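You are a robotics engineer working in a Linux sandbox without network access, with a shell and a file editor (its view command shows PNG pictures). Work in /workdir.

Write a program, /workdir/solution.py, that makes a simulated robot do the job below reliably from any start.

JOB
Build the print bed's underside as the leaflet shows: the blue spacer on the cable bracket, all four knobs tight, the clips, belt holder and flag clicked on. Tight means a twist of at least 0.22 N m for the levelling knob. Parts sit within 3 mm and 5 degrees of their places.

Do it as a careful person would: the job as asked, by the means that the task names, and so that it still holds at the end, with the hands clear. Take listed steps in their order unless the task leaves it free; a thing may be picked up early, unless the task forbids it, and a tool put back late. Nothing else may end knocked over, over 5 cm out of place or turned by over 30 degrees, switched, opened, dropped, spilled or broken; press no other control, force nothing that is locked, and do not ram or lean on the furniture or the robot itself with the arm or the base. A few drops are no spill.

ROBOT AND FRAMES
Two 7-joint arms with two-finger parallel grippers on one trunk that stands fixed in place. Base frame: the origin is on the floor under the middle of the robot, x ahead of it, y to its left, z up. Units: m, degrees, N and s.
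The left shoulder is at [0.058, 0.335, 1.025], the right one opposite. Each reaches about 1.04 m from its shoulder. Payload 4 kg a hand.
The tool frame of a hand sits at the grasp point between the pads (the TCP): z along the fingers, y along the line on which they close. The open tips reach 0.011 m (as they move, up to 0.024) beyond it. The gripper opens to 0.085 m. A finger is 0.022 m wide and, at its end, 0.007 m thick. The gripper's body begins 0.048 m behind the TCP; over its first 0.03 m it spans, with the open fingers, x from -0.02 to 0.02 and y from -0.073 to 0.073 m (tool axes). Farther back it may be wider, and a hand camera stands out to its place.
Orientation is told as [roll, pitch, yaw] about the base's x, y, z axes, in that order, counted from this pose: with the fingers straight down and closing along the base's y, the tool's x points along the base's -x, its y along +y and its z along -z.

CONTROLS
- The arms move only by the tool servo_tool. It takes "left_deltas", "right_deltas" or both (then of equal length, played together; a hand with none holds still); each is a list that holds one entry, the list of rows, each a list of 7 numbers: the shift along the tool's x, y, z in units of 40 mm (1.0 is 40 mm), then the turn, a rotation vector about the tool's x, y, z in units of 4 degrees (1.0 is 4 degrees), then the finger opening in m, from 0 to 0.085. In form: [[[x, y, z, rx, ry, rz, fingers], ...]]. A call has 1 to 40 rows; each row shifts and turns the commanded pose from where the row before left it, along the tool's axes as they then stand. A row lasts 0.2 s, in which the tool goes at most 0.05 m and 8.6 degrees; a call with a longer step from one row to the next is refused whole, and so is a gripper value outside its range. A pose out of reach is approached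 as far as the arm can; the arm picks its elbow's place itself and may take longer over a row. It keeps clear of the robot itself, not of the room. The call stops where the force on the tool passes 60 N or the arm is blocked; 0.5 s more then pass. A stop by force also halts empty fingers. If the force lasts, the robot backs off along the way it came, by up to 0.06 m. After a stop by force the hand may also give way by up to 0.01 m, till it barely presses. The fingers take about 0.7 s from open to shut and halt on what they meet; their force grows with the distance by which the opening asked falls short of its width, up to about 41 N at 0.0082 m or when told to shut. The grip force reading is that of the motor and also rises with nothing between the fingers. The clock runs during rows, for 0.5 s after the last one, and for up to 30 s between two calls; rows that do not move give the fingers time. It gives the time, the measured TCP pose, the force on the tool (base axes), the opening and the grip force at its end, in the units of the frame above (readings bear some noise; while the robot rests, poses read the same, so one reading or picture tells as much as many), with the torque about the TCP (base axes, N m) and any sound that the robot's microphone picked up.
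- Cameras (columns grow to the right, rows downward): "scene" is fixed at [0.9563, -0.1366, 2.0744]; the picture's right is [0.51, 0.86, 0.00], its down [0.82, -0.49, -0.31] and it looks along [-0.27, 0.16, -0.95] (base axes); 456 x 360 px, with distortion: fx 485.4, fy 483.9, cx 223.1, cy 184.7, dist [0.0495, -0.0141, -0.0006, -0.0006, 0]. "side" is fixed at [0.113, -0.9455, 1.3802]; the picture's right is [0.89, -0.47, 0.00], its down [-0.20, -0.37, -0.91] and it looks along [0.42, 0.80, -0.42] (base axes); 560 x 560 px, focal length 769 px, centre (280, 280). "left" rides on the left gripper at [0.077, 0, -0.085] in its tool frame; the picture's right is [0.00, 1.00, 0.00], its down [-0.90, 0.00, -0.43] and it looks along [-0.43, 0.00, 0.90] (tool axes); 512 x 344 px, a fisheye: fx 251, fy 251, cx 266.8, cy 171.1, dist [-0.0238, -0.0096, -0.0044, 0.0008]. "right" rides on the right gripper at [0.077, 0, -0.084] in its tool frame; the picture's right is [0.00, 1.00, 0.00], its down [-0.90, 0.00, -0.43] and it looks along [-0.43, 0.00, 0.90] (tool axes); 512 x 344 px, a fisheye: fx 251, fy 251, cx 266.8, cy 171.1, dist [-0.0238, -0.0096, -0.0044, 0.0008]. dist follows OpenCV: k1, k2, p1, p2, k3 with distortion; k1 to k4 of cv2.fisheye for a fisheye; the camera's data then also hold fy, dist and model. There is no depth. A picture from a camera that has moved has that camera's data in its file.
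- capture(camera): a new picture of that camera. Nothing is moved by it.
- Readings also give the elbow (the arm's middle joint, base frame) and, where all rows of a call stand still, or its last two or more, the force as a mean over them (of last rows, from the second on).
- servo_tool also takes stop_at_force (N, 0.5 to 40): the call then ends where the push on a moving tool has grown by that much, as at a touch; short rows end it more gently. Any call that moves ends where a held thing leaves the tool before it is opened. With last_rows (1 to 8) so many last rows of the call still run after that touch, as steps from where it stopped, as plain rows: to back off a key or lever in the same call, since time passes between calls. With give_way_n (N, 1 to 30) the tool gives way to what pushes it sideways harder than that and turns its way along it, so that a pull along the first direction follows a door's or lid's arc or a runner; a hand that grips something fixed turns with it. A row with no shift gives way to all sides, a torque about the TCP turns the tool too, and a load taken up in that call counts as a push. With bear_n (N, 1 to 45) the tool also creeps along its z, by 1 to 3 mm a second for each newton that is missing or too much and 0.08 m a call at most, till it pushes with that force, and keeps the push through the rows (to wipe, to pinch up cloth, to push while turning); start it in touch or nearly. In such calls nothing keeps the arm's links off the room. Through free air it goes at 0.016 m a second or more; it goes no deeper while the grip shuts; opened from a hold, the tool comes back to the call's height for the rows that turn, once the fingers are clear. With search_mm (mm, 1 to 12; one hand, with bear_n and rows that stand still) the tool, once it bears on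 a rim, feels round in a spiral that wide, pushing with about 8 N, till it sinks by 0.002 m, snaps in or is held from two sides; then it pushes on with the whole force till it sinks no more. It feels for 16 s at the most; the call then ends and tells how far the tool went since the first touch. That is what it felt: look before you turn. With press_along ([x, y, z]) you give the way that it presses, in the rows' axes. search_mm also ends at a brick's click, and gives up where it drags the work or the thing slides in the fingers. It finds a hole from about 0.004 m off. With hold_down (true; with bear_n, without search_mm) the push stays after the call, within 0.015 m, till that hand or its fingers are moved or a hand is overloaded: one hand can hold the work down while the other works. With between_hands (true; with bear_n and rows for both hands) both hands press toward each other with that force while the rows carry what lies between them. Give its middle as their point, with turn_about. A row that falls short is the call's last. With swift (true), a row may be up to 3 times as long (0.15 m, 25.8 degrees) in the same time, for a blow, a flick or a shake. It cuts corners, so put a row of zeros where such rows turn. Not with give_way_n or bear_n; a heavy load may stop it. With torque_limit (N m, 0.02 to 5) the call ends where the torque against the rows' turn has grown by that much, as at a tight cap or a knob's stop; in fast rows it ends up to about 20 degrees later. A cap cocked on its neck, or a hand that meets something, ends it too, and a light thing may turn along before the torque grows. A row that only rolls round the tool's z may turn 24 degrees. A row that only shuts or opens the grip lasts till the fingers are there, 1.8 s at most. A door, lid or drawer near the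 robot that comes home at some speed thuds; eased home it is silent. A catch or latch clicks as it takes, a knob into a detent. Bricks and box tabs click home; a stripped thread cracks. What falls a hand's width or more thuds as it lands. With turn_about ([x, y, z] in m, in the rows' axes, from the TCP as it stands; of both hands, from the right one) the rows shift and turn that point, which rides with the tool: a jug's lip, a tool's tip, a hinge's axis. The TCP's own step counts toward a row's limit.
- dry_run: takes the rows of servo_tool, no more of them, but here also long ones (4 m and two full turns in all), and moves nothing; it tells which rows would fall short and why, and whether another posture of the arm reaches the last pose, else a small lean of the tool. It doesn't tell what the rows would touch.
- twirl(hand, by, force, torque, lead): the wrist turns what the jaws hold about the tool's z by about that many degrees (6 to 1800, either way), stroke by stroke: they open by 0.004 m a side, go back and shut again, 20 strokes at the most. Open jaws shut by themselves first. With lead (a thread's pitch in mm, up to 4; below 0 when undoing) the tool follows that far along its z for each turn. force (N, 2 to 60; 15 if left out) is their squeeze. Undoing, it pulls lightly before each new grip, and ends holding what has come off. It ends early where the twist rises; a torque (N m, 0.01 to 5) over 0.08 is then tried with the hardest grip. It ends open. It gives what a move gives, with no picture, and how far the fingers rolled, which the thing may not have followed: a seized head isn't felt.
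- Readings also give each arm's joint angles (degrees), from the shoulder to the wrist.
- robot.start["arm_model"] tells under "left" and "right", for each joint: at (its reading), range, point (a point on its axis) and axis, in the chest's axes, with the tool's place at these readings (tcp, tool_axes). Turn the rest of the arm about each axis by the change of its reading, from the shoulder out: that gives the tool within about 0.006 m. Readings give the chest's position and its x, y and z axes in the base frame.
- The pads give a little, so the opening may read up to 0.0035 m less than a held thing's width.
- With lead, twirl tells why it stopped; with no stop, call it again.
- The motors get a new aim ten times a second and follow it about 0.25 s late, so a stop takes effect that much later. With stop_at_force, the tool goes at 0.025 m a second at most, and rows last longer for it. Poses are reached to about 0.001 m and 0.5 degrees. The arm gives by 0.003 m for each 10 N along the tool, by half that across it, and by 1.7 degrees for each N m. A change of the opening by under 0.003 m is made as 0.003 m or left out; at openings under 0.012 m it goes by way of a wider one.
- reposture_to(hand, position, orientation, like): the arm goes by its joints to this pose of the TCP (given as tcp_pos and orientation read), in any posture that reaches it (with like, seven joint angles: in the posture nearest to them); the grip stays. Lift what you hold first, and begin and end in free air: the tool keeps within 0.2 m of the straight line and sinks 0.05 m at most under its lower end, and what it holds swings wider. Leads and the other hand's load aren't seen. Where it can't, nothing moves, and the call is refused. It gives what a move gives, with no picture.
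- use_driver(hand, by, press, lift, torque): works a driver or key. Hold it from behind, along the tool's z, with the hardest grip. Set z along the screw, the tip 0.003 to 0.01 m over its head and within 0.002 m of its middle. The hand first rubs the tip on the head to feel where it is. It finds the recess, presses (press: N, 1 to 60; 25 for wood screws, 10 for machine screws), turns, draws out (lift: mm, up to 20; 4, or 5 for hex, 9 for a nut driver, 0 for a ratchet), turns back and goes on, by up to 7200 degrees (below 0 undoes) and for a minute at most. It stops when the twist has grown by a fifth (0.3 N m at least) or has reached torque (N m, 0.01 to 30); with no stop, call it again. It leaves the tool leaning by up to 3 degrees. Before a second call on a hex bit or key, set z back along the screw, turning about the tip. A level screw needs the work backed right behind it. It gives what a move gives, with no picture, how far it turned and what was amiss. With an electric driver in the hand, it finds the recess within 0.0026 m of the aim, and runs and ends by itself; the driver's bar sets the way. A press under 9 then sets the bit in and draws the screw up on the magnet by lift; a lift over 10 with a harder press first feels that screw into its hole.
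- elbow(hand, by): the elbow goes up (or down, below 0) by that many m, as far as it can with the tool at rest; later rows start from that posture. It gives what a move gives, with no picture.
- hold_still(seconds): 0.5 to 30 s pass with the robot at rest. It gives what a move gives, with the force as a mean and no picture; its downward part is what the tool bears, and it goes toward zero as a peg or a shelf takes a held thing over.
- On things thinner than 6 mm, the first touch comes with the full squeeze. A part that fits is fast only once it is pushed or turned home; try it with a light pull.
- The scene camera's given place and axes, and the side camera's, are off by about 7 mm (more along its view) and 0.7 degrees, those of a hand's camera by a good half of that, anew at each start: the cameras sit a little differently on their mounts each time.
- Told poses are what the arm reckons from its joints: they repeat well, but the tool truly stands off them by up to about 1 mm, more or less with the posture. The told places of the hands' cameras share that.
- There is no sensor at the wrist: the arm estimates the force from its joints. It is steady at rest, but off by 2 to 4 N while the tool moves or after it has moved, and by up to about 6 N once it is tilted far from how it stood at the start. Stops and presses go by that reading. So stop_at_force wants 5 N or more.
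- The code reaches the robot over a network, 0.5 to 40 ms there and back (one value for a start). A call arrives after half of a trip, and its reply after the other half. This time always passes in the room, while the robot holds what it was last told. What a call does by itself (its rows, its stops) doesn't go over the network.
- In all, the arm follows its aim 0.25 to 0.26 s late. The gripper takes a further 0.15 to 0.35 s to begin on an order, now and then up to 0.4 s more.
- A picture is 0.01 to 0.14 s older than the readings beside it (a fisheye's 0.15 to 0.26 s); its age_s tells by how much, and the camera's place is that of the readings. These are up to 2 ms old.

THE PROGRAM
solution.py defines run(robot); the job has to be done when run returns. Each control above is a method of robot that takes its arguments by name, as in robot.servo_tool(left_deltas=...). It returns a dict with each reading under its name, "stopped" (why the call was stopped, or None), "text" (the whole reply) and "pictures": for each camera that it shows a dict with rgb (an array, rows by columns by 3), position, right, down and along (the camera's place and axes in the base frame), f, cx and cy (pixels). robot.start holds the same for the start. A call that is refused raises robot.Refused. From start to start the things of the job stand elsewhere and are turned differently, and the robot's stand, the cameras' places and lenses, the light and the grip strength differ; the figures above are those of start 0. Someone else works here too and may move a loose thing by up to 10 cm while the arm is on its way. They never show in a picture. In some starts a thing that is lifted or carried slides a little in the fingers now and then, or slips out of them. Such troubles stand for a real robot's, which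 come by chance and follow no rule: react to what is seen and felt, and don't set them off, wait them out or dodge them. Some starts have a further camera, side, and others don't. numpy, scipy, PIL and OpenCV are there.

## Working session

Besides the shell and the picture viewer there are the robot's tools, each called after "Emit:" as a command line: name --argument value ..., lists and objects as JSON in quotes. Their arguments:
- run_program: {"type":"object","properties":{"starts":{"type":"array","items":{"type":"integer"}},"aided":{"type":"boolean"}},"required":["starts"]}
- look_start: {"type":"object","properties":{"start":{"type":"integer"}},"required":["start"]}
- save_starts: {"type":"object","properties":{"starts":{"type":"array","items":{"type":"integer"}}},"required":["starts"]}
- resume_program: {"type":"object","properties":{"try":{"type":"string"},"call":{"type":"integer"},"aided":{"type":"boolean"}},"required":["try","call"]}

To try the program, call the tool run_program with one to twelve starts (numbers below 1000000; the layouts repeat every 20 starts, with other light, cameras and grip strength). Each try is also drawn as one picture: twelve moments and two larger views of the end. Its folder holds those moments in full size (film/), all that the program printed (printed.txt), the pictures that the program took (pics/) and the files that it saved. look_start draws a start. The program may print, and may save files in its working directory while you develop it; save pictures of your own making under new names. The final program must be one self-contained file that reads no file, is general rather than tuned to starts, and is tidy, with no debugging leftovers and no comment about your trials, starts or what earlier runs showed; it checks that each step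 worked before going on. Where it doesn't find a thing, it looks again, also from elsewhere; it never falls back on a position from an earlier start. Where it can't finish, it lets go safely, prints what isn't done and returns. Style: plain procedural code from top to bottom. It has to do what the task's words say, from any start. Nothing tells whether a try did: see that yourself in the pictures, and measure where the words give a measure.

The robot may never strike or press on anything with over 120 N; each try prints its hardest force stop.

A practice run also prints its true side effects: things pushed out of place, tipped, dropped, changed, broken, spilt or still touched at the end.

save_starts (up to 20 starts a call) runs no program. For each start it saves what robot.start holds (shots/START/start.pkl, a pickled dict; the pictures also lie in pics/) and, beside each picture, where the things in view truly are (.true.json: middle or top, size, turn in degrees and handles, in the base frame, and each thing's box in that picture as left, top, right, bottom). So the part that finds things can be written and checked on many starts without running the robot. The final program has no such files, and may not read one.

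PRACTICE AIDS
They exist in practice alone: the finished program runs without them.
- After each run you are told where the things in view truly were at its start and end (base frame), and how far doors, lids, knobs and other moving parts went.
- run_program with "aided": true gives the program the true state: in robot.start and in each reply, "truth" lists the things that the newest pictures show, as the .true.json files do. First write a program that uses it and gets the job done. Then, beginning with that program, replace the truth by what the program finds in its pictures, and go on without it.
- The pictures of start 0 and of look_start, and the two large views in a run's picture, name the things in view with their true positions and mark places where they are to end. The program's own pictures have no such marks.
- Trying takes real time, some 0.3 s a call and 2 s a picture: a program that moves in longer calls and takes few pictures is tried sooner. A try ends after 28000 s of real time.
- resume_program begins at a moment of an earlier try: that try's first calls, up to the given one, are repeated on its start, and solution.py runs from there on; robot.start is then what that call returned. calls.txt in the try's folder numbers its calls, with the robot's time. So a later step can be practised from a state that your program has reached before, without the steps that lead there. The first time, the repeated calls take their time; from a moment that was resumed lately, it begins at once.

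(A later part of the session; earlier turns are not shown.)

```bash
cd /workdir; awk '/^STEP 6/,/^STEP 7/' runs/014_start1/log.txt | cut -c1-210 | sed -n 1,75p
```

```text
STEP 6 knob call 110 t 169.8
  [111] t172.0 l  7  [698.1, -71.8, 833.5] [0.4, 8.6, 164.8] F [0.5, -2.0, -0.2] Tz 0.2 g 53.2 0.1 q7 -22  
   shot 112 left
   seen [('knob', [701.3, -72.7, 749.0], 2, 0, np.float64(0.68))]
  plan left pitch 8 cost 8.3 take [698.2, -72.0, 778.7] rpy [180.0, -8.0, -12.7]
  [113] t173.4 l  3  [698.6, -72.4, 806.5] [0.0, 8.1, 167.4] F [-0.1, -1.5, 1.2] Tz 0.24 g 53.2 0.0 q7 -25  
  [114] t175.3 l  7 {'stop_at_force': 10} [697.8, -71.9, 778.9] [0.0, 8.1, 167.4] F [-0.4, 0.6, 0.2] Tz 0.1 g 53.2 0.0 q7 -26  
  [115] t176.6 l  2  [697.7, -71.9, 778.8] [0.0, 8.1, 167.4] F [-0.4, 0.5, 0.5] Tz 0.09 g 35.2 46.9 q7 -26  
  [116] t180.1 l  15  [761.6, 151.0, 816.3] [0.1, 7.7, 165.0] F [0.7, -1.2, 2.3] Tz 0.11 g 35.2 46.9 q7 -7  
   shot 117 left
   held 0.44 [0.1, 0.1, -0.1] rpy [-0.0, 0.0, -0.0]
   held slid 0.49 [-0.7, 1.1, -0.1] rpy [-0.0, -15.8, -0.1]
   follow bed 0.81 [689.6, 74.5, 749.2] rpy [-0.0, -0.0, 0.0]
  [118] t182.8 l  10  [756.7, 153.0, 815.6] [0.4, 23.6, 165.1] F [1.0, -0.4, 2.2] Tz 0.17 g 35.2 47.0 q7 -19  
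   shot 119 left
   held 0.48 [-0.0, -0.6, -0.0] rpy [-0.0, -0.2, 0.0]
   follow bed 0.81 [689.6, 74.8, 749.1] rpy [0.0, -0.0, 0.0]
  [120] t184.1 l  3  [755.8, 152.3, 812.2] [-0.2, 24.1, 164.9] F [1.0, -0.3, 0.0] Tz 0.06 g 35.2 46.6 q7 -20  
  [121] t184.8 l  1  [756.1, 153.5, 811.3] [-0.1, 24.1, 164.9] F [0.9, -0.7, 0.8] Tz 0.13 g 35.2 46.7 q7 -20  
  [122] t185.7 l  2 {'stop_at_force': 7} [756.4, 152.7, 809.5] [-0.2, 24.2, 164.9] F [-1.3, 1.3, 5.2] Tz 0.1 g 34.8 46.6 q7 -20  
   down 7 off [0.6, -0.1, 1.1] entry 2.0
  [123] t186.4 l  1 {'stop_at_force': 11} [756.4, 153.0, 809.4] [0.6, 24.1, 165.6] F [-0.9, 0.4, 8.1] Tz 0.12 g 34.8 46.5 q7 -20  
   down 11 off [0.6, 0.2, 1.0] entry 2.0
  [124] t189.2 l  11  [761.9, 148.2, 805.8] [-0.2, 8.2, -122.7] F [1.9, -0.9, 2.9] Tz 0.22 g 34.8 46.7 q7 -76  
  [125] t193.9 l  18 {'torque_limit': 0.35} [764.3, 153.1, 807.0] [-0.2, 8.1, 93.3] F [2.0, 2.8, -0.9] Tz 0.09 g 34.8 47.2 q7 71  
  [126] t195.2 l  2  [763.0, 152.1, 807.8] [0.0, 8.1, 93.5] F [0.0, -1.6, 1.7] Tz 0.05 g 44.4 0.0 q7 70  
  [127] t199.8 l  20  [761.2, 143.7, 809.1] [-0.3, 15.8, -114.7] F [0.1, 0.1, 1.4] Tz 0.09 g 44.4 0.1 q7 -88  
  [128] t201.3 l  2  [761.7, 143.6, 809.8] [-0.3, 15.8, -114.7] F [1.8, -0.2, 1.2] Tz 0.0 g 34.8 47.0 q7 -88  
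  [129] t204.3 l  20 {'torque_limit': 0.35} [758.0, 149.8, 809.6] [0.1, 15.9, 179.3] F [1.0, -1.7, 0.8] Tz 0.35 g 34.4 47.5 q7 -30 STOP stopped in row 9 (left hand): the torque grew by the amount asked; the com
  [130] t205.0 l  1  [758.3, 150.7, 809.6] [0.1, 15.9, 171.7] F [1.9, -0.9, -1.0] Tz 0.19 g 34.4 46.6 q7 -21  
  [131] t207.7 l  11 {'torque_limit': 0.35} [766.0, 156.3, 810.1] [-0.2, 15.9, 85.3] F [-0.4, -1.2, -1.8] Tz 0.13 g 34.4 46.7 q7 80  
  [132] t209.0 l  2  [765.8, 156.1, 811.4] [-0.2, 15.9, 85.2] F [-0.2, -0.6, 1.2] Tz 0.06 g 44.4 0.1 q7 80  
  [133] t213.6 l  20  [762.3, 143.0, 810.6] [-0.2, 16.0, -114.5] F [0.4, 0.6, 0.6] Tz 0.26 g 44.4 0.2 q7 -89  
  [134] t214.9 l  2  [762.5, 143.4, 810.8] [-0.2, 16.0, -114.5] F [0.4, 0.5, 1.0] Tz 0.25 g 36.0 46.7 q7 -89  
  [135] t219.4 l  20 {'torque_limit': 0.35} [765.5, 157.3, 810.4] [-0.3, 16.1, 85.1] F [0.3, 0.4, -0.5] Tz 0.04 g 36.0 47.0 q7 80  
  [136] t220.7 l  2  [765.5, 156.1, 811.3] [-0.3, 16.1, 85.1] F [-0.1, -0.3, -1.0] Tz -0.01 g 44.8 0.1 q7 80  
  [137] t225.2 l  20  [762.9, 143.3, 811.4] [-0.1, 16.0, -114.7] F [0.9, -0.5, 0.8] Tz 0.31 g 44.8 0.0 q7 -88  
  [138] t226.8 l  2  [763.1, 143.9, 811.1] [-0.1, 16.1, -114.6] F [0.4, -0.6, 0.8] Tz 0.33 g 34.4 46.5 q7 -88  
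  [139] t227.5 l  1  [762.0, 144.5, 811.0] [0.0, 16.1, -122.8] F [3.2, -2.1, 1.4] Tz 0.35 g 34.4 46.7 q7 -82  
  [140] t228.2 l  1  [761.7, 145.0, 810.9] [0.1, 16.3, -130.5] F [3.1, -0.9, 3.7] Tz 0.32 g 34.4 46.5 q7 -77  
  [141] t228.9 l  1  [760.2, 146.2, 810.8] [0.1, 16.2, -138.3] F [4.1, -0.5, 3.7] Tz 0.29 g 34.4 46.7 q7 -70  
  [142] t229.6 l  1  [759.6, 147.0, 810.8] [-0.1, 16.2, -146.6] F [2.4, 0.9, 4.4] Tz 0.29 g 34.4 47.0 q7 -63  
  [143] t230.3 l  1  [759.3, 147.7, 810.8] [0.0, 16.1, -154.2] F [1.7, -0.1, 5.0] Tz 0.2 g 34.4 47.0 q7 -56  
  [144] t233.9 l  15 {'torque_limit': 0.35} [764.9, 156.8, 810.8] [0.0, 16.0, 85.2] F [-1.4, 1.5, 2.0] Tz 0.08 g 34.4 47.3 q7 80  
  [145] t235.7 l  2  [764.8, 156.7, 810.7] [0.0, 16.0, 85.2] F [-1.4, -0.3, -0.7] Tz 0.15 g 44.4 0.0 q7 80  
  [146] t240.2 l  20  [762.6, 142.2, 808.8] [-0.3, 15.8, -114.6] F [0.4, -0.4, 0.7] Tz 0.13 g 44.4 0.1 q7 -88  
  [147] t242.2 l  2  [762.4, 143.2, 808.6] [-0.4, 15.8, -114.6] F [1.0, -0.8, 0.6] Tz 0.16 g 36.0 45.9 q7 -88  
  [148] t248.0 l  20 {'torque_limit': 0.35} [766.5, 156.6, 808.9] [-0.2, 16.0, 85.4] F [0.0, 2.9, 0.9] Tz 0.1 g 36.0 46.3 q7 80  
  [149] t249.3 l  2  [766.0, 155.7, 808.9] [-0.2, 16.0, 85.4] F [-0.5, -1.3, 0.8] Tz 0.13 g 44.8 0.0 q7 80  
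  [150] t253.8 l  20  [762.5, 143.2, 809.5] [0.1, 15.9, -114.6] F [0.1, -0.5, 1.2] Tz 0.22 g 44.8 0.1 q7 -88  
  [151] t255.8 l  2  [762.9, 143.3, 810.0] [0.1, 15.9, -114.6] F [0.7, -0.4, 2.1] Tz 0.24 g 34.8 47.4 q7 -88  
  [152] t261.1 l  20 {'torque_limit': 0.35} [765.9, 156.2, 810.1] [0.2, 15.9, 85.5] F [0.9, 1.1, -0.2] Tz -0.04 g 34.8 47.4 q7 80  
  [153] t263.2 l  2  [765.6, 156.1, 810.4] [0.2, 15.9, 85.5] F [-0.3, -1.4, 0.6] Tz 0.06 g 44.4 0.1 q7 80  
  [154] t267.7 l  20  [762.3, 143.3, 810.1] [0.3, 15.6, -114.7] F [1.1, -0.8, 1.1] Tz 0.16 g 44.4 0.1 q7 -88  
  [155] t269.2 l  2  [762.3, 143.5, 810.2] [0.3, 15.7, -114.8] F [1.2, -0.7, 1.5] Tz 0.13 g 35.6 47.4 q7 -88  
  [156] t274.2 l  20 {'torque_limit': 0.35} [766.6, 156.5, 809.5] [0.1, 16.1, 85.2] F [-1.1, -1.1, -0.5] Tz 0.0 g 35.6 46.7 q7 81  
  [157] t275.5 l  2  [766.6, 156.5, 809.7] [0.1, 16.1, 85.2] F [-1.4, -1.6, -0.5] Tz 0.01 g 44.4 0.1 q7 81  
  [158] t280.1 l  20  [762.5, 142.7, 809.7] [0.2, 15.9, -114.3] F [-0.4, -0.6, 0.3] Tz 0.13 g 44.4 0.1 q7 -89  
  [159] t282.3 l  2  [762.4, 143.1, 808.6] [-0.3, 15.8, -114.3] F [-0.1, -1.2, -0.3] Tz 0.24 g 35.2 46.7 q7 -88  
  [160] t286.9 l  20 {'torque_limit': 0.35} [765.8, 156.6, 809.6] [0.1, 16.1, 85.1] F [0.4, -0.5, -2.4] Tz 0.11 g 35.2 46.4 q7 81  
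  [161] t288.9 l  2  [765.8, 156.7, 810.2] [0.1, 16.2, 85.2] F [0.2, -1.5, 0.1] Tz 0.09 g 44.0 0.1 q7 81  
  [162] t293.5 l  20  [762.4, 143.4, 808.7] [0.0, 15.9, -114.8] F [1.3, 1.0, 0.6] Tz 0.15 g 44.0 0.0 q7 -88  
  [163] t295.0 l  2  [762.6, 143.9, 809.8] [0.0, 15.9, -114.8] F [1.4, 1.3, 0.7] Tz 0.15 g 35.6 46.6 q7 -88  
  [164] t301.2 l  20 {'torque_limit': 0.35} [766.4, 156.2, 809.2] [-0.2, 15.9, 85.3] F [-2.2, -1.2, 0.6] Tz 0.21 g 35.6 46.5 q7 80  
  [165] t302.5 l  2  [766.4, 156.2, 809.3] [-0.2, 15.9, 85.3] F [-0.9, -1.3, 0.7] Tz 0.17 g 44.0 0.0 q7 80  
  [166] t307.0 l  20  [762.5, 143.5, 808.9] [-0.2, 16.2, -114.6] F [-0.2, 0.4, 0.1] Tz 0.08 g 44.0 0.0 q7 -89  
  [167] t308.6 l  2  [762.7, 143.6, 809.1] [-0.1, 16.2, -114.6] F [-1.2, 0.4, 0.1] Tz 0.08 g 35.6 47.0 q7 -89  
  [168] t313.9 l  20 {'torque_limit': 0.35} [766.4, 156.4, 808.8] [0.0, 16.1, 85.4] F [0.0, 0.2, 0.7] Tz 0.02 g 35.6 46.5 q7 80  
  [169] t315.2 l  2  [766.4, 156.4, 808.9] [0.0, 16.1, 85.4] F [-0.9, -0.1, 0.8] Tz -0.01 g 44.4 0.0 q7 80  
  [170] t319.8 l  20  [762.6, 144.1, 809.2] [0.0, 16.1, -114.7] F [1.9, -0.5, 0.9] Tz 0.07 g 44.4 0.1 q7 -88  
  [171] t321.6 l  2  [762.8, 143.3, 808.5] [-0.1, 16.0, -114.7] F [1.6, -1.1, 0.5] Tz 0.12 g 34.8 46.0 q7 -88  
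  [172] t327.7 l  20 {'torque_limit': 0.35} [766.1, 156.3, 807.9] [0.0, 16.1, 85.4] F [0.3, 0.5, 1.1] Tz 0.07 g 34.4 43.7 q7 80  
  [173] t329.8 l  2  [766.1, 156.0, 808.3] [0.1, 16.1, 85.4] F [0.7, -0.1, 1.6] Tz 0.13 g 44.4 0.1 q7 80  
  [174] t334.3 l  20  [762.9, 143.3, 808.8] [-0.1, 15.8, -114.7] F [0.4, -1.9, 0.9] Tz 0.08 g 44.4 0.0 q7 -88  
  [175] t336.1 l  2  [762.9, 143.5, 808.4] [-0.2, 15.8, -114.8] F [0.7, -2.0, 1.2] Tz 0.11 g 36.0 46.3 q7 -88  
```

```bash
cd /workdir && ls -la --time-style=full-iso runs/014_start*/ | grep -E "log.txt|solution|film|states"; nproc; free -g
```

```text
-rw-r--r--  1 agent agent  1380415 1970-01-01 00:00:00.000000000 +0000 film.png
-rw-r--r--  1 agent agent   178955 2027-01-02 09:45:52.960837476 +0000 log.txt
-rw-r--r--  1 agent agent    64746 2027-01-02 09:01:13.620021794 +0000 solution.py
-rw-r--r--  1 agent agent    30801 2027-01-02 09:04:22.560018593 +0000 states.pkl
-rw-r--r--  1 agent agent  1213882 1970-01-01 00:00:00.000000000 +0000 film.png
-rw-r--r--  1 agent agent    54649 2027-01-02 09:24:40.975344622 +0000 log.txt
-rw-r--r--  1 agent agent    64746 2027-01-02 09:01:13.530866280 +0000 solution.py
-rw-r--r--  1 agent agent    32923 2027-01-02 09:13:31.400041742 +0000 states.pkl
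-rw-r--r--  1 agent agent  1269143 1970-01-01 00:00:00.000000000 +0000 film.png
-rw-r--r--  1 agent agent   236440 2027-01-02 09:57:25.750503238 +0000 log.txt
-rw-r--r--  1 agent agent    64746 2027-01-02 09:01:12.728038436 +0000 solution.py
-rw-r--r--  1 agent agent    28422 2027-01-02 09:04:07.356017952 +0000 states.pkl
-rw-r--r--  1 agent agent  1294758 1970-01-01 00:00:00.000000000 +0000 film.png
-rw-r--r--  1 agent agent    63487 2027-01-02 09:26:51.584883661 +0000 log.txt
-rw-r--r--  1 agent agent    64746 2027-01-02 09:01:13.377459110 +0000 solution.py
-rw-r--r--  1 agent agent    34204 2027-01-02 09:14:44.936044844 +0000 states.pkl
2
               total        used        free      shared  buff/cache   available
Mem:               3           0           3           0           0           3
Swap:              0           0           0
```

```bash
cd /workdir && awk '/^STEP 6/,/^STEP 7/' runs/014_start1/log.txt | cut -c1-170 | tail -32; echo; awk '/^STEP 7/,/SETBACK/' runs/014_start1/log.txt | cut -c1-150 | head -40
```

```text
  [186] t366.8 l  19 {'torque_limit': 0.35} [766.6, 156.4, 806.8] [-0.1, 16.0, 85.6] F [-0.4, 0.6, -0.3] Tz 0.3 g 36.0 47.4 q7 80  
  [187] t368.1 l  2  [765.9, 156.5, 807.8] [-0.1, 16.0, 85.6] F [1.3, 0.5, 0.6] Tz -0.05 g 44.4 0.1 q7 80  
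  [188] t372.6 l  20  [762.2, 143.4, 807.2] [0.3, 16.0, -114.4] F [0.4, 0.8, 0.6] Tz 0.17 g 44.4 0.2 q7 -89  
  [189] t374.1 l  2  [762.9, 143.2, 806.8] [0.4, 16.1, -114.3] F [1.7, -0.1, 1.0] Tz 0.24 g 35.2 47.3 q7 -89  
  [190] t375.2 l  20 {'torque_limit': 0.35} [761.9, 144.6, 806.9] [0.3, 16.0, -122.9] F [-1.5, 0.6, 0.2] Tz 0.17 g 34.8 46.4 q7 -82 STOP stopped in row 2 (left hand): the
  [191] t376.0 l  19 {'torque_limit': 0.35} [761.6, 144.7, 806.9] [0.2, 16.1, -125.1] F [-1.7, 1.7, 2.9] Tz -0.18 g 34.4 46.5 q7 -80 STOP stopped in row 2 (left hand): th
  [192] t376.9 l  18 {'torque_limit': 0.35} [761.2, 145.1, 807.2] [0.1, 16.2, -127.8] F [-2.0, 1.5, 2.6] Tz -0.27 g 34.0 46.7 q7 -78 STOP stopped in row 2 (left hand): th
  [193] t377.8 l  18 {'torque_limit': 0.35} [761.0, 145.2, 807.1] [0.0, 16.3, -132.3] F [-2.4, 0.8, 1.6] Tz -0.18 g 34.0 47.0 q7 -74 STOP stopped in row 2 (left hand): th
  [194] t378.7 l  17 {'torque_limit': 0.35} [760.9, 145.4, 807.0] [0.1, 16.2, -135.7] F [-1.9, 1.2, 3.9] Tz -0.29 g 34.0 46.8 q7 -71 STOP stopped in row 2 (left hand): th
  [195] t379.6 l  17 {'torque_limit': 0.35} [760.8, 145.3, 807.0] [-0.1, 16.3, -138.8] F [-1.4, 2.0, 4.0] Tz -0.16 g 34.0 46.9 q7 -68 STOP stopped in row 2 (left hand): t
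  [196] t380.5 l  17 {'torque_limit': 0.35} [760.6, 145.5, 806.6] [0.0, 16.1, -141.3] F [-0.4, 0.8, 2.8] Tz -0.12 g 34.0 46.1 q7 -66 STOP stopped in row 2 (left hand): th
  [197] t381.4 l  16 {'torque_limit': 0.35} [760.0, 146.3, 806.7] [-0.1, 16.2, -144.9] F [-0.5, 2.0, 1.2] Tz -0.24 g 34.4 46.3 q7 -62 STOP stopped in row 2 (left hand): t
  [198] t382.2 l  16 {'torque_limit': 0.35} [760.1, 146.2, 806.7] [-0.1, 16.1, -148.2] F [0.8, 1.8, 1.4] Tz -0.24 g 34.4 47.2 q7 -59 STOP stopped in row 2 (left hand): th
  [199] t383.1 l  16 {'torque_limit': 0.35} [759.6, 146.7, 806.6] [-0.2, 16.3, -151.4] F [-0.4, 2.2, 2.0] Tz -0.36 g 34.4 46.5 q7 -56 STOP stopped in row 2 (left hand): t
  [200] t384.0 l  15 {'torque_limit': 0.35} [759.6, 147.1, 806.6] [-0.1, 16.2, -155.5] F [-0.4, 2.6, 1.7] Tz -0.53 g 34.4 46.7 q7 -52 STOP stopped in row 2 (left hand): t
  [201] t384.9 l  15 {'torque_limit': 0.35} [759.3, 147.4, 806.5] [-0.2, 16.3, -158.9] F [-1.0, 2.9, 2.7] Tz -0.5 g 34.4 46.9 q7 -48 STOP stopped in row 2 (left hand): th
  [202] t385.8 l  14 {'torque_limit': 0.35} [759.4, 147.8, 806.5] [0.0, 16.2, -162.9] F [-0.8, 3.2, 2.3] Tz -0.4 g 34.4 46.3 q7 -44 STOP stopped in row 2 (left hand): the
  [203] t386.7 l  14 {'torque_limit': 0.35} [759.0, 148.1, 806.4] [-0.1, 16.4, -166.8] F [-1.2, 2.7, 1.8] Tz -0.4 g 34.4 46.7 q7 -40 STOP stopped in row 2 (left hand): th
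  [204] t387.6 l  13 {'torque_limit': 0.35} [758.9, 148.4, 806.1] [-0.2, 16.0, -170.6] F [-2.8, 2.6, 1.7] Tz -0.62 g 34.4 46.8 q7 -36 STOP stopped in row 2 (left hand): t
  [205] t388.5 l  13 {'torque_limit': 0.35} [759.1, 148.5, 806.0] [-0.2, 16.3, -174.4] F [-2.4, 1.8, 1.4] Tz -0.48 g 34.4 46.2 q7 -32 STOP stopped in row 2 (left hand): t
  [206] t389.4 l  12 {'torque_limit': 0.35} [759.5, 148.0, 805.9] [-0.3, 16.4, -178.0] F [-3.1, 0.9, 0.9] Tz -0.27 g 34.4 46.5 q7 -28 STOP stopped in row 2 (left hand): t
  [207] t390.3 l  12 {'torque_limit': 0.35} [760.5, 148.0, 806.0] [0.0, 16.3, -179.6] F [-1.1, 0.9, 0.7] Tz 0.14 g 34.4 46.1 q7 -26 STOP stopped in row 2 (left hand): the
  [208] t391.1 l  12 {'torque_limit': 0.35} [759.7, 148.1, 805.9] [0.1, 16.3, 179.6] F [-2.5, 1.6, 2.2] Tz 0.34 g 34.4 47.1 q7 -25 STOP stopped in row 2 (left hand): the 
  [209] t391.8 l  1  [759.0, 149.1, 805.9] [0.4, 16.4, 173.2] F [1.7, -2.2, 1.1] Tz 1.07 g 35.2 46.4 q7 -18  
  [210] t392.6 l  1  [758.5, 149.9, 805.7] [0.0, 16.0, 165.9] F [1.2, -2.5, 1.8] Tz 0.95 g 36.0 46.5 q7 -10  
  [211] t393.9 l  2  [759.1, 152.4, 807.0] [0.0, 16.0, 164.8] F [0.3, 1.4, 1.4] Tz -0.02 g 44.8 0.0 q7 -9  
   tight after 2304
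  [212] t396.1 l  8  [759.1, 152.0, 856.8] [0.0, 16.0, 164.8] F [0.2, 0.3, 1.0] Tz 0.08 g 44.8 0.1 q7 -8  
   shot 213 left
   follow bed 0.85 [690.0, 73.9, 749.0] rpy [0.0, -0.0, -0.8]
   check knob 0.63 [0.1, 0.1, 0.3] rpy [-0.0, 0.1, 0.2]
STEP 7 knob call 213 t 396.1

STEP 7 knob call 213 t 396.1
  [214] t398.6 l  9  [763.8, -68.3, 833.8] [-0.1, 19.7, 150.2] F [0.4, 0.2, 1.3] Tz 0.01 g 53.6 0.1 q7 -5  
   shot 215 left
   seen [('knob', [771.2, -74.1, 749.0], 3, 0, np.float64(0.68))]
  plan left pitch 20 cost 20.3 take [764.2, -70.6, 779.8] rpy [180.0, -20.0, -27.2]
  [216] t399.8 l  3  [763.5, -70.4, 807.5] [-0.1, 19.9, 152.5] F [0.8, 0.3, 1.8] Tz 0.18 g 53.6 0.1 q7 -8  
  [217] t401.7 l  7 {'stop_at_force': 10} [763.9, -70.3, 780.0] [-0.1, 19.9, 152.5] F [1.3, 1.5, 1.4] Tz 0.13 g 53.6 0.0 q7 -9  
  [218] t403.2 l  2  [764.0, -70.5, 779.2] [-0.1, 20.0, 152.5] F [1.4, 1.5, 2.3] Tz 0.1 g 35.6 46.7 q7 -9  
  [219] t406.4 l  13  [756.5, 1.9, 816.8] [-0.1, 20.3, 149.4] F [1.3, 1.0, 1.3] Tz 0.18 g 35.6 46.8 q7 -3  
   shot 220 left
   held 0.49 [-0.0, 0.1, 0.1] rpy [-0.0, -0.1, 0.0]
   follow bed 0.96 [690.2, 73.7, 749.0] rpy [0.0, 0.0, -0.7]
  [221] t407.5 l  3  [757.2, 1.8, 814.5] [-0.1, 20.3, 149.4] F [1.7, 0.1, 1.4] Tz 0.22 g 35.6 46.9 q7 -3  
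  [222] t408.3 l  1  [757.1, 1.8, 813.1] [-0.1, 20.3, 149.4] F [1.5, 0.6, 1.5] Tz 0.22 g 35.6 46.6 q7 -3  
  [223] t409.2 l  2 {'stop_at_force': 7} [757.4, 2.0, 809.8] [-0.1, 20.3, 149.4] F [0.5, 0.8, 3.7] Tz 0.19 g 35.6 46.8 q7 -3  
   down 7 off [0.0, -0.1, -0.3] entry 2.0
  [224] t411.1 l  7  [757.8, -4.2, 809.9] [-0.5, 19.9, -155.5] F [-0.7, 2.8, 2.2] Tz -0.71 g 35.2 46.5 q7 -60  
  [225] t414.2 l  13 {'torque_limit': 0.35} [763.2, 7.1, 809.9] [0.1, 19.8, 102.9] F [-1.3, 2.6, -1.5] Tz -0.05 g 34.4 46.6 q7 55  
  [226] t416.4 l  2  [763.2, 7.0, 809.9] [0.0, 19.7, 102.7] F [-0.8, -0.5, 0.9] Tz -0.06 g 44.4 0.0 q7 55  
  [227] t420.1 l  16  [755.1, -10.4, 811.4] [0.6, 31.8, -140.8] F [-0.2, -0.3, 2.2] Tz 0.11 g 44.4 0.0 q7 -82  
  [228] t421.6 l  2  [754.4, -10.4, 811.5] [0.6, 31.8, -140.8] F [-2.7, 1.3, 2.5] Tz 0.14 g 35.2 46.6 q7 -83  
  [229] t425.6 l  16 {'torque_limit': 0.35} [764.9, 11.5, 811.5] [0.3, 32.2, 91.2] F [2.3, 2.1, 2.6] Tz -0.03 g 34.8 46.8 q7 70  
  [230] t426.9 l  2  [764.4, 9.6, 810.4] [0.3, 32.2, 90.7] F [-0.9, -0.6, 1.3] Tz 0.16 g 44.4 0.0 q7 70  
  [231] t430.8 l  16  [754.3, -11.0, 809.5] [0.1, 31.9, -141.2] F [1.0, -0.6, 1.8] Tz 0.1 g 44.4 0.1 q7 -78  
  [232] t432.1 l  2  [754.4, -10.9, 809.7] [0.1, 31.9, -141.2] F [1.6, -1.0, 1.6] Tz 0.15 g 35.2 46.8 q7 -78  
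  [233] t435.9 l  16 {'torque_limit': 0.35} [764.4, 10.4, 809.4] [0.3, 31.9, 90.7] F [-0.6, 0.9, 0.0] Tz -0.07 g 35.2 46.7 q7 73  
  [234] t437.2 l  2  [765.2, 9.2, 809.2] [0.3, 31.9, 90.7] F [0.6, 0.9, -0.1] Tz -0.11 g 44.0 0.0 q7 73  
  [235] t441.1 l  16  [755.5, -9.9, 808.8] [0.1, 32.3, -141.4] F [-0.8, 0.2, 0.8] Tz 0.18 g 44.0 0.0 q7 -78  
  [236] t443.1 l  2  [755.4, -10.2, 809.0] [0.1, 32.2, -141.4] F [-0.8, -0.1, 0.6] Tz 0.26 g 35.6 46.5 q7 -78  
  [237] t447.0 l  16 {'torque_limit': 0.35} [764.5, 9.6, 808.6] [0.1, 31.8, 90.4] F [0.3, -0.4, 0.4] Tz 0.02 g 35.6 46.2 q7 73  
  [238] t448.3 l  2  [764.7, 9.6, 809.0] [0.1, 31.8, 90.4] F [0.3, -0.1, 0.4] Tz 0.03 g 44.4 0.0 q7 73  
  [239] t452.1 l  16  [755.4, -10.4, 809.9] [0.2, 31.9, -141.3] F [0.5, 0.9, 1.8] Tz -0.09 g 44.4 0.0 q7 -78  
  [240] t453.6 l  2  [755.2, -9.7, 808.8] [0.1, 31.7, -141.3] F [-0.1, 0.4, 1.9] Tz 0.09 g 34.8 46.9 q7 -78  
  [241] t457.5 l  16 {'torque_limit': 0.35} [764.4, 10.0, 808.4] [0.1, 31.8, 90.5] F [-0.1, -0.8, 0.6] Tz 0.02 g 34.4 46.8 q7 73  
  [242] t458.8 l  2  [764.5, 10.0, 808.8] [0.1, 31.8, 90.5] F [-0.3, -0.7, 0.4] Tz 0.04 g 44.4 0.0 q7 73  
  [243] t462.9 l  16  [755.4, -9.8, 808.6] [0.4, 31.9, -141.4] F [1.1, 1.0, 0.6] Tz 0.08 g 44.4 0.0 q7 -78  
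  [244] t465.1 l  2  [755.4, -9.7, 807.7] [0.4, 31.8, -141.1] F [0.8, 0.9, -0.2] Tz 0.14 g 36.0 46.4 q7 -78  
  [245] t469.0 l  16 {'torque_limit': 0.35} [764.6, 9.9, 809.1] [0.1, 31.8, 90.7] F [2.4, 2.0, -2.0] Tz -0.24 g 36.0 47.0 q7 72  
  [246] t471.0 l  2  [764.6, 9.5, 808.8] [0.1, 31.8, 90.7] F [2.3, 0.4, 1.1] Tz -0.01 g 44.8 0.0 q7 72  
  [247] t475.1 l  16  [755.6, -10.2, 809.4] [0.2, 31.9, -141.3] F [1.5, 1.1, 0.6] Tz 0.12 g 44.8 0.1 q7 -78  
```

```bash
cd /workdir && awk '/^STEP 7/,/SETBACK/' runs/014_start1/log.txt | cut -c1-150 | sed -n 75,125p
```

```text
  [282] t571.4 l  1  [754.5, -9.2, 806.6] [0.0, 32.0, -149.5] F [3.2, -1.1, 0.1] Tz 0.24 g 34.8 44.9 q7 -72  
  [283] t575.0 l  15 {'torque_limit': 0.35} [764.9, 10.8, 806.1] [-0.2, 31.8, 90.5] F [0.7, 0.6, 1.2] Tz -0.01 g 34.4 44.3 q7 73  
  [284] t576.3 l  2  [764.7, 9.6, 806.2] [-0.2, 31.8, 90.5] F [2.6, 0.6, 0.8] Tz -0.18 g 44.0 0.1 q7 73  
  [285] t580.2 l  16  [755.0, -10.5, 806.7] [0.0, 31.6, -141.4] F [0.1, 1.1, 2.7] Tz 0.16 g 44.4 0.1 q7 -78  
  [286] t581.5 l  2  [755.1, -10.0, 806.8] [0.0, 31.7, -141.4] F [0.7, -0.3, 2.3] Tz 0.15 g 36.0 46.5 q7 -78  
  [287] t585.7 l  16 {'torque_limit': 0.35} [764.5, 9.9, 806.5] [0.0, 31.8, 90.6] F [1.3, -0.6, -0.5] Tz 0.04 g 36.0 47.4 q7 73  
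  [288] t587.2 l  2  [764.5, 9.8, 806.6] [0.0, 31.8, 90.7] F [0.6, -0.4, -0.5] Tz 0.07 g 44.4 0.1 q7 73  
  [289] t591.8 l  16  [754.8, -10.2, 806.4] [0.2, 32.0, -141.5] F [1.2, -0.2, 0.4] Tz 0.2 g 44.4 0.2 q7 -78  
  [290] t594.1 l  2  [754.7, -10.2, 806.3] [0.2, 32.1, -141.5] F [0.1, -0.8, 2.0] Tz 0.19 g 35.2 47.1 q7 -78  
  [291] t597.9 l  16 {'torque_limit': 0.35} [764.7, 11.0, 806.0] [-0.1, 31.9, 90.6] F [-1.0, 1.5, 2.1] Tz 0.04 g 34.4 46.5 q7 72  
  [292] t599.2 l  2  [765.1, 9.8, 805.3] [-0.1, 31.9, 90.6] F [1.1, 0.3, 0.5] Tz 0.03 g 44.0 0.1 q7 72  
  [293] t603.1 l  16  [755.7, -10.3, 805.7] [0.2, 31.7, -141.2] F [-0.6, 0.5, 2.3] Tz 0.16 g 44.4 0.1 q7 -78  
  [294] t604.6 l  2  [755.5, -9.8, 806.0] [0.1, 31.6, -141.3] F [-0.3, 1.3, 4.1] Tz 0.18 g 36.0 46.4 q7 -78  
  [295] t607.2 l  16 {'torque_limit': 0.35} [752.8, 1.7, 806.0] [0.2, 32.0, 158.4] F [2.7, -0.4, 2.1] Tz 0.05 g 36.0 46.5 q7 -17 STOP stopped in row 8
  [296] t608.4 l  9 {'torque_limit': 0.35} [754.5, 4.8, 805.8] [0.3, 32.0, 144.1] F [4.6, 0.1, 0.9] Tz -0.14 g 35.6 46.4 q7 2 STOP stopped in row 3 (l
  [297] t609.3 l  7 {'torque_limit': 0.35} [754.7, 4.7, 805.7] [0.3, 31.7, 141.7] F [3.9, 1.0, 1.3] Tz 0.02 g 35.6 46.4 q7 6 STOP stopped in row 2 (le
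  [298] t610.1 l  7 {'torque_limit': 0.35} [754.5, 4.9, 805.7] [0.6, 31.9, 139.9] F [1.5, 1.7, 0.8] Tz 0.05 g 35.2 47.0 q7 8 STOP stopped in row 2 (le
  [299] t611.0 l  6 {'torque_limit': 0.35} [754.5, 5.3, 805.9] [0.4, 31.7, 138.5] F [1.2, 1.0, 1.4] Tz -0.15 g 34.4 46.7 q7 10 STOP stopped in row 2 (
  [300] t611.8 l  6 {'torque_limit': 0.35} [755.4, 6.0, 805.9] [0.1, 32.0, 136.2] F [3.1, 0.7, 0.4] Tz -0.42 g 34.4 46.8 q7 13 STOP stopped in row 2 (
  [301] t612.7 l  6 {'torque_limit': 0.35} [755.5, 6.1, 806.0] [0.0, 31.7, 132.6] F [2.2, 1.2, 1.3] Tz -0.52 g 34.4 46.7 q7 17 STOP stopped in row 2 (
  [302] t613.6 l  6 {'torque_limit': 0.35} [755.8, 6.4, 806.0] [0.0, 31.6, 128.9] F [3.1, 1.2, 0.7] Tz -0.38 g 34.0 46.6 q7 22 STOP stopped in row 2 (
  [303] t614.5 l  5 {'torque_limit': 0.35} [756.0, 6.8, 806.1] [0.0, 31.4, 126.6] F [1.8, 1.0, 1.7] Tz -0.23 g 34.4 46.9 q7 25 STOP stopped in row 2 (
  [304] t615.4 l  5 {'torque_limit': 0.35} [757.0, 7.1, 806.0] [-0.1, 31.6, 124.2] F [3.2, 1.0, 1.8] Tz -0.27 g 34.4 46.5 q7 28 STOP stopped in row 2 
  [305] t616.2 l  5 {'torque_limit': 0.35} [757.3, 7.6, 806.1] [0.0, 31.5, 122.0] F [2.0, -0.4, 1.6] Tz -0.23 g 34.4 46.7 q7 31 STOP stopped in row 2 
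  [306] t617.1 l  4 {'torque_limit': 0.35} [757.5, 7.5, 806.1] [-0.1, 31.4, 119.7] F [2.3, 1.2, 1.5] Tz -0.03 g 34.4 46.2 q7 34 STOP stopped in row 2 
  [307] t618.0 l  4 {'torque_limit': 0.35} [757.4, 7.8, 805.9] [0.1, 31.5, 117.9] F [2.8, 1.9, 0.0] Tz -0.24 g 34.4 46.8 q7 37 STOP stopped in row 2 (
  [308] t618.8 l  4 {'torque_limit': 0.35} [757.8, 8.2, 805.9] [0.2, 31.4, 116.4] F [1.8, 2.0, 0.1] Tz -0.3 g 34.4 46.7 q7 39 STOP stopped in row 2 (l
  [309] t619.7 l  4 {'torque_limit': 0.35} [758.0, 8.3, 805.9] [0.2, 31.4, 114.5] F [2.0, 2.3, 1.0] Tz -0.07 g 34.4 46.9 q7 42 STOP stopped in row 2 (
  [310] t620.5 l  3 {'torque_limit': 0.35} [758.8, 8.3, 806.1] [-0.2, 31.4, 112.9] F [3.3, 1.4, 1.0] Tz -0.33 g 34.4 46.5 q7 43 STOP stopped in row 2 
  [311] t621.4 l  3 {'torque_limit': 0.35} [759.1, 9.2, 806.4] [-0.3, 31.0, 111.6] F [2.7, 1.7, 1.6] Tz -0.43 g 34.4 46.1 q7 45 STOP stopped in row 2 
  [312] t622.2 l  3 {'torque_limit': 0.35} [759.1, 9.3, 806.5] [-0.1, 31.2, 110.7] F [1.8, 1.9, 2.4] Tz -0.31 g 34.4 46.3 q7 46 STOP stopped in row 2 
  [313] t623.0 l  3 {'torque_limit': 0.35} [759.1, 9.6, 806.5] [0.0, 31.1, 110.0] F [1.9, 2.9, 2.1] Tz -0.26 g 34.4 46.9 q7 47 STOP stopped in row 2 (
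  [314] t623.8 l  3 {'torque_limit': 0.35} [759.7, 10.2, 806.8] [-0.3, 31.3, 108.9] F [-0.9, 2.0, 2.2] Tz -0.19 g 34.4 47.2 q7 48 STOP stopped in row 
  [315] t624.7 l  3 {'torque_limit': 0.35} [759.9, 11.1, 807.8] [-0.4, 31.1, 107.6] F [-0.7, 1.8, 1.7] Tz -0.27 g 34.4 46.6 q7 50 STOP stopped in row 
  [316] t626.1 l  3 {'torque_limit': 0.35} [765.1, 12.4, 816.2] [0.1, 32.2, 93.0] F [-0.2, 1.9, 1.1] Tz -0.01 g 0.0 33.4 q7 70 STOP stopped in row 3 (
  [317] t628.0 l  2  [765.7, 12.5, 815.8] [0.1, 32.2, 93.0] F [0.8, 0.1, 0.0] Tz -0.07 g 44.4 0.1 q7 70  
  [318] t631.7 l  15  [754.5, -13.4, 808.1] [0.3, 32.0, -141.1] F [-0.2, -3.3, 4.0] Tz 0.1 g 44.8 1.5 q7 -77  
  [319] t633.2 l  2  [754.7, -14.3, 808.4] [0.6, 32.2, -141.1] F [2.6, -4.8, 3.2] Tz 0.2 g 34.4 46.8 q7 -77  
  [320] t634.1 l  16 {'torque_limit': 0.35} [755.7, -15.2, 815.8] [1.5, 32.4, -141.5] F [-0.1, 0.0, 9.3] Tz 0.22 g 0.0 33.5 q7 -76 STOP stopped in row
  [321] t638.1 l  16 {'torque_limit': 0.35} [762.9, 11.5, 809.3] [0.5, 31.8, 90.9] F [-4.9, 3.1, 16.0] Tz 0.11 g 0.0 33.4 q7 74  
  [322] t640.4 l  2  [761.2, 12.0, 809.0] [0.9, 31.8, 91.2] F [-1.4, -0.9, 0.2] Tz -0.01 g 44.4 0.1 q7 73  
  [323] t644.4 l  16  [756.3, -9.6, 795.0] [0.0, 32.0, -141.7] F [0.4, 0.5, 1.1] Tz 0.1 g 44.4 0.1 q7 -77  
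  [324] t645.9 l  2  [756.1, -9.7, 794.7] [0.0, 32.0, -141.7] F [0.2, 1.0, 0.6] Tz 0.04 g 0.0 36.4 q7 -77  
  SETBACK the knob isn't on its screw
```

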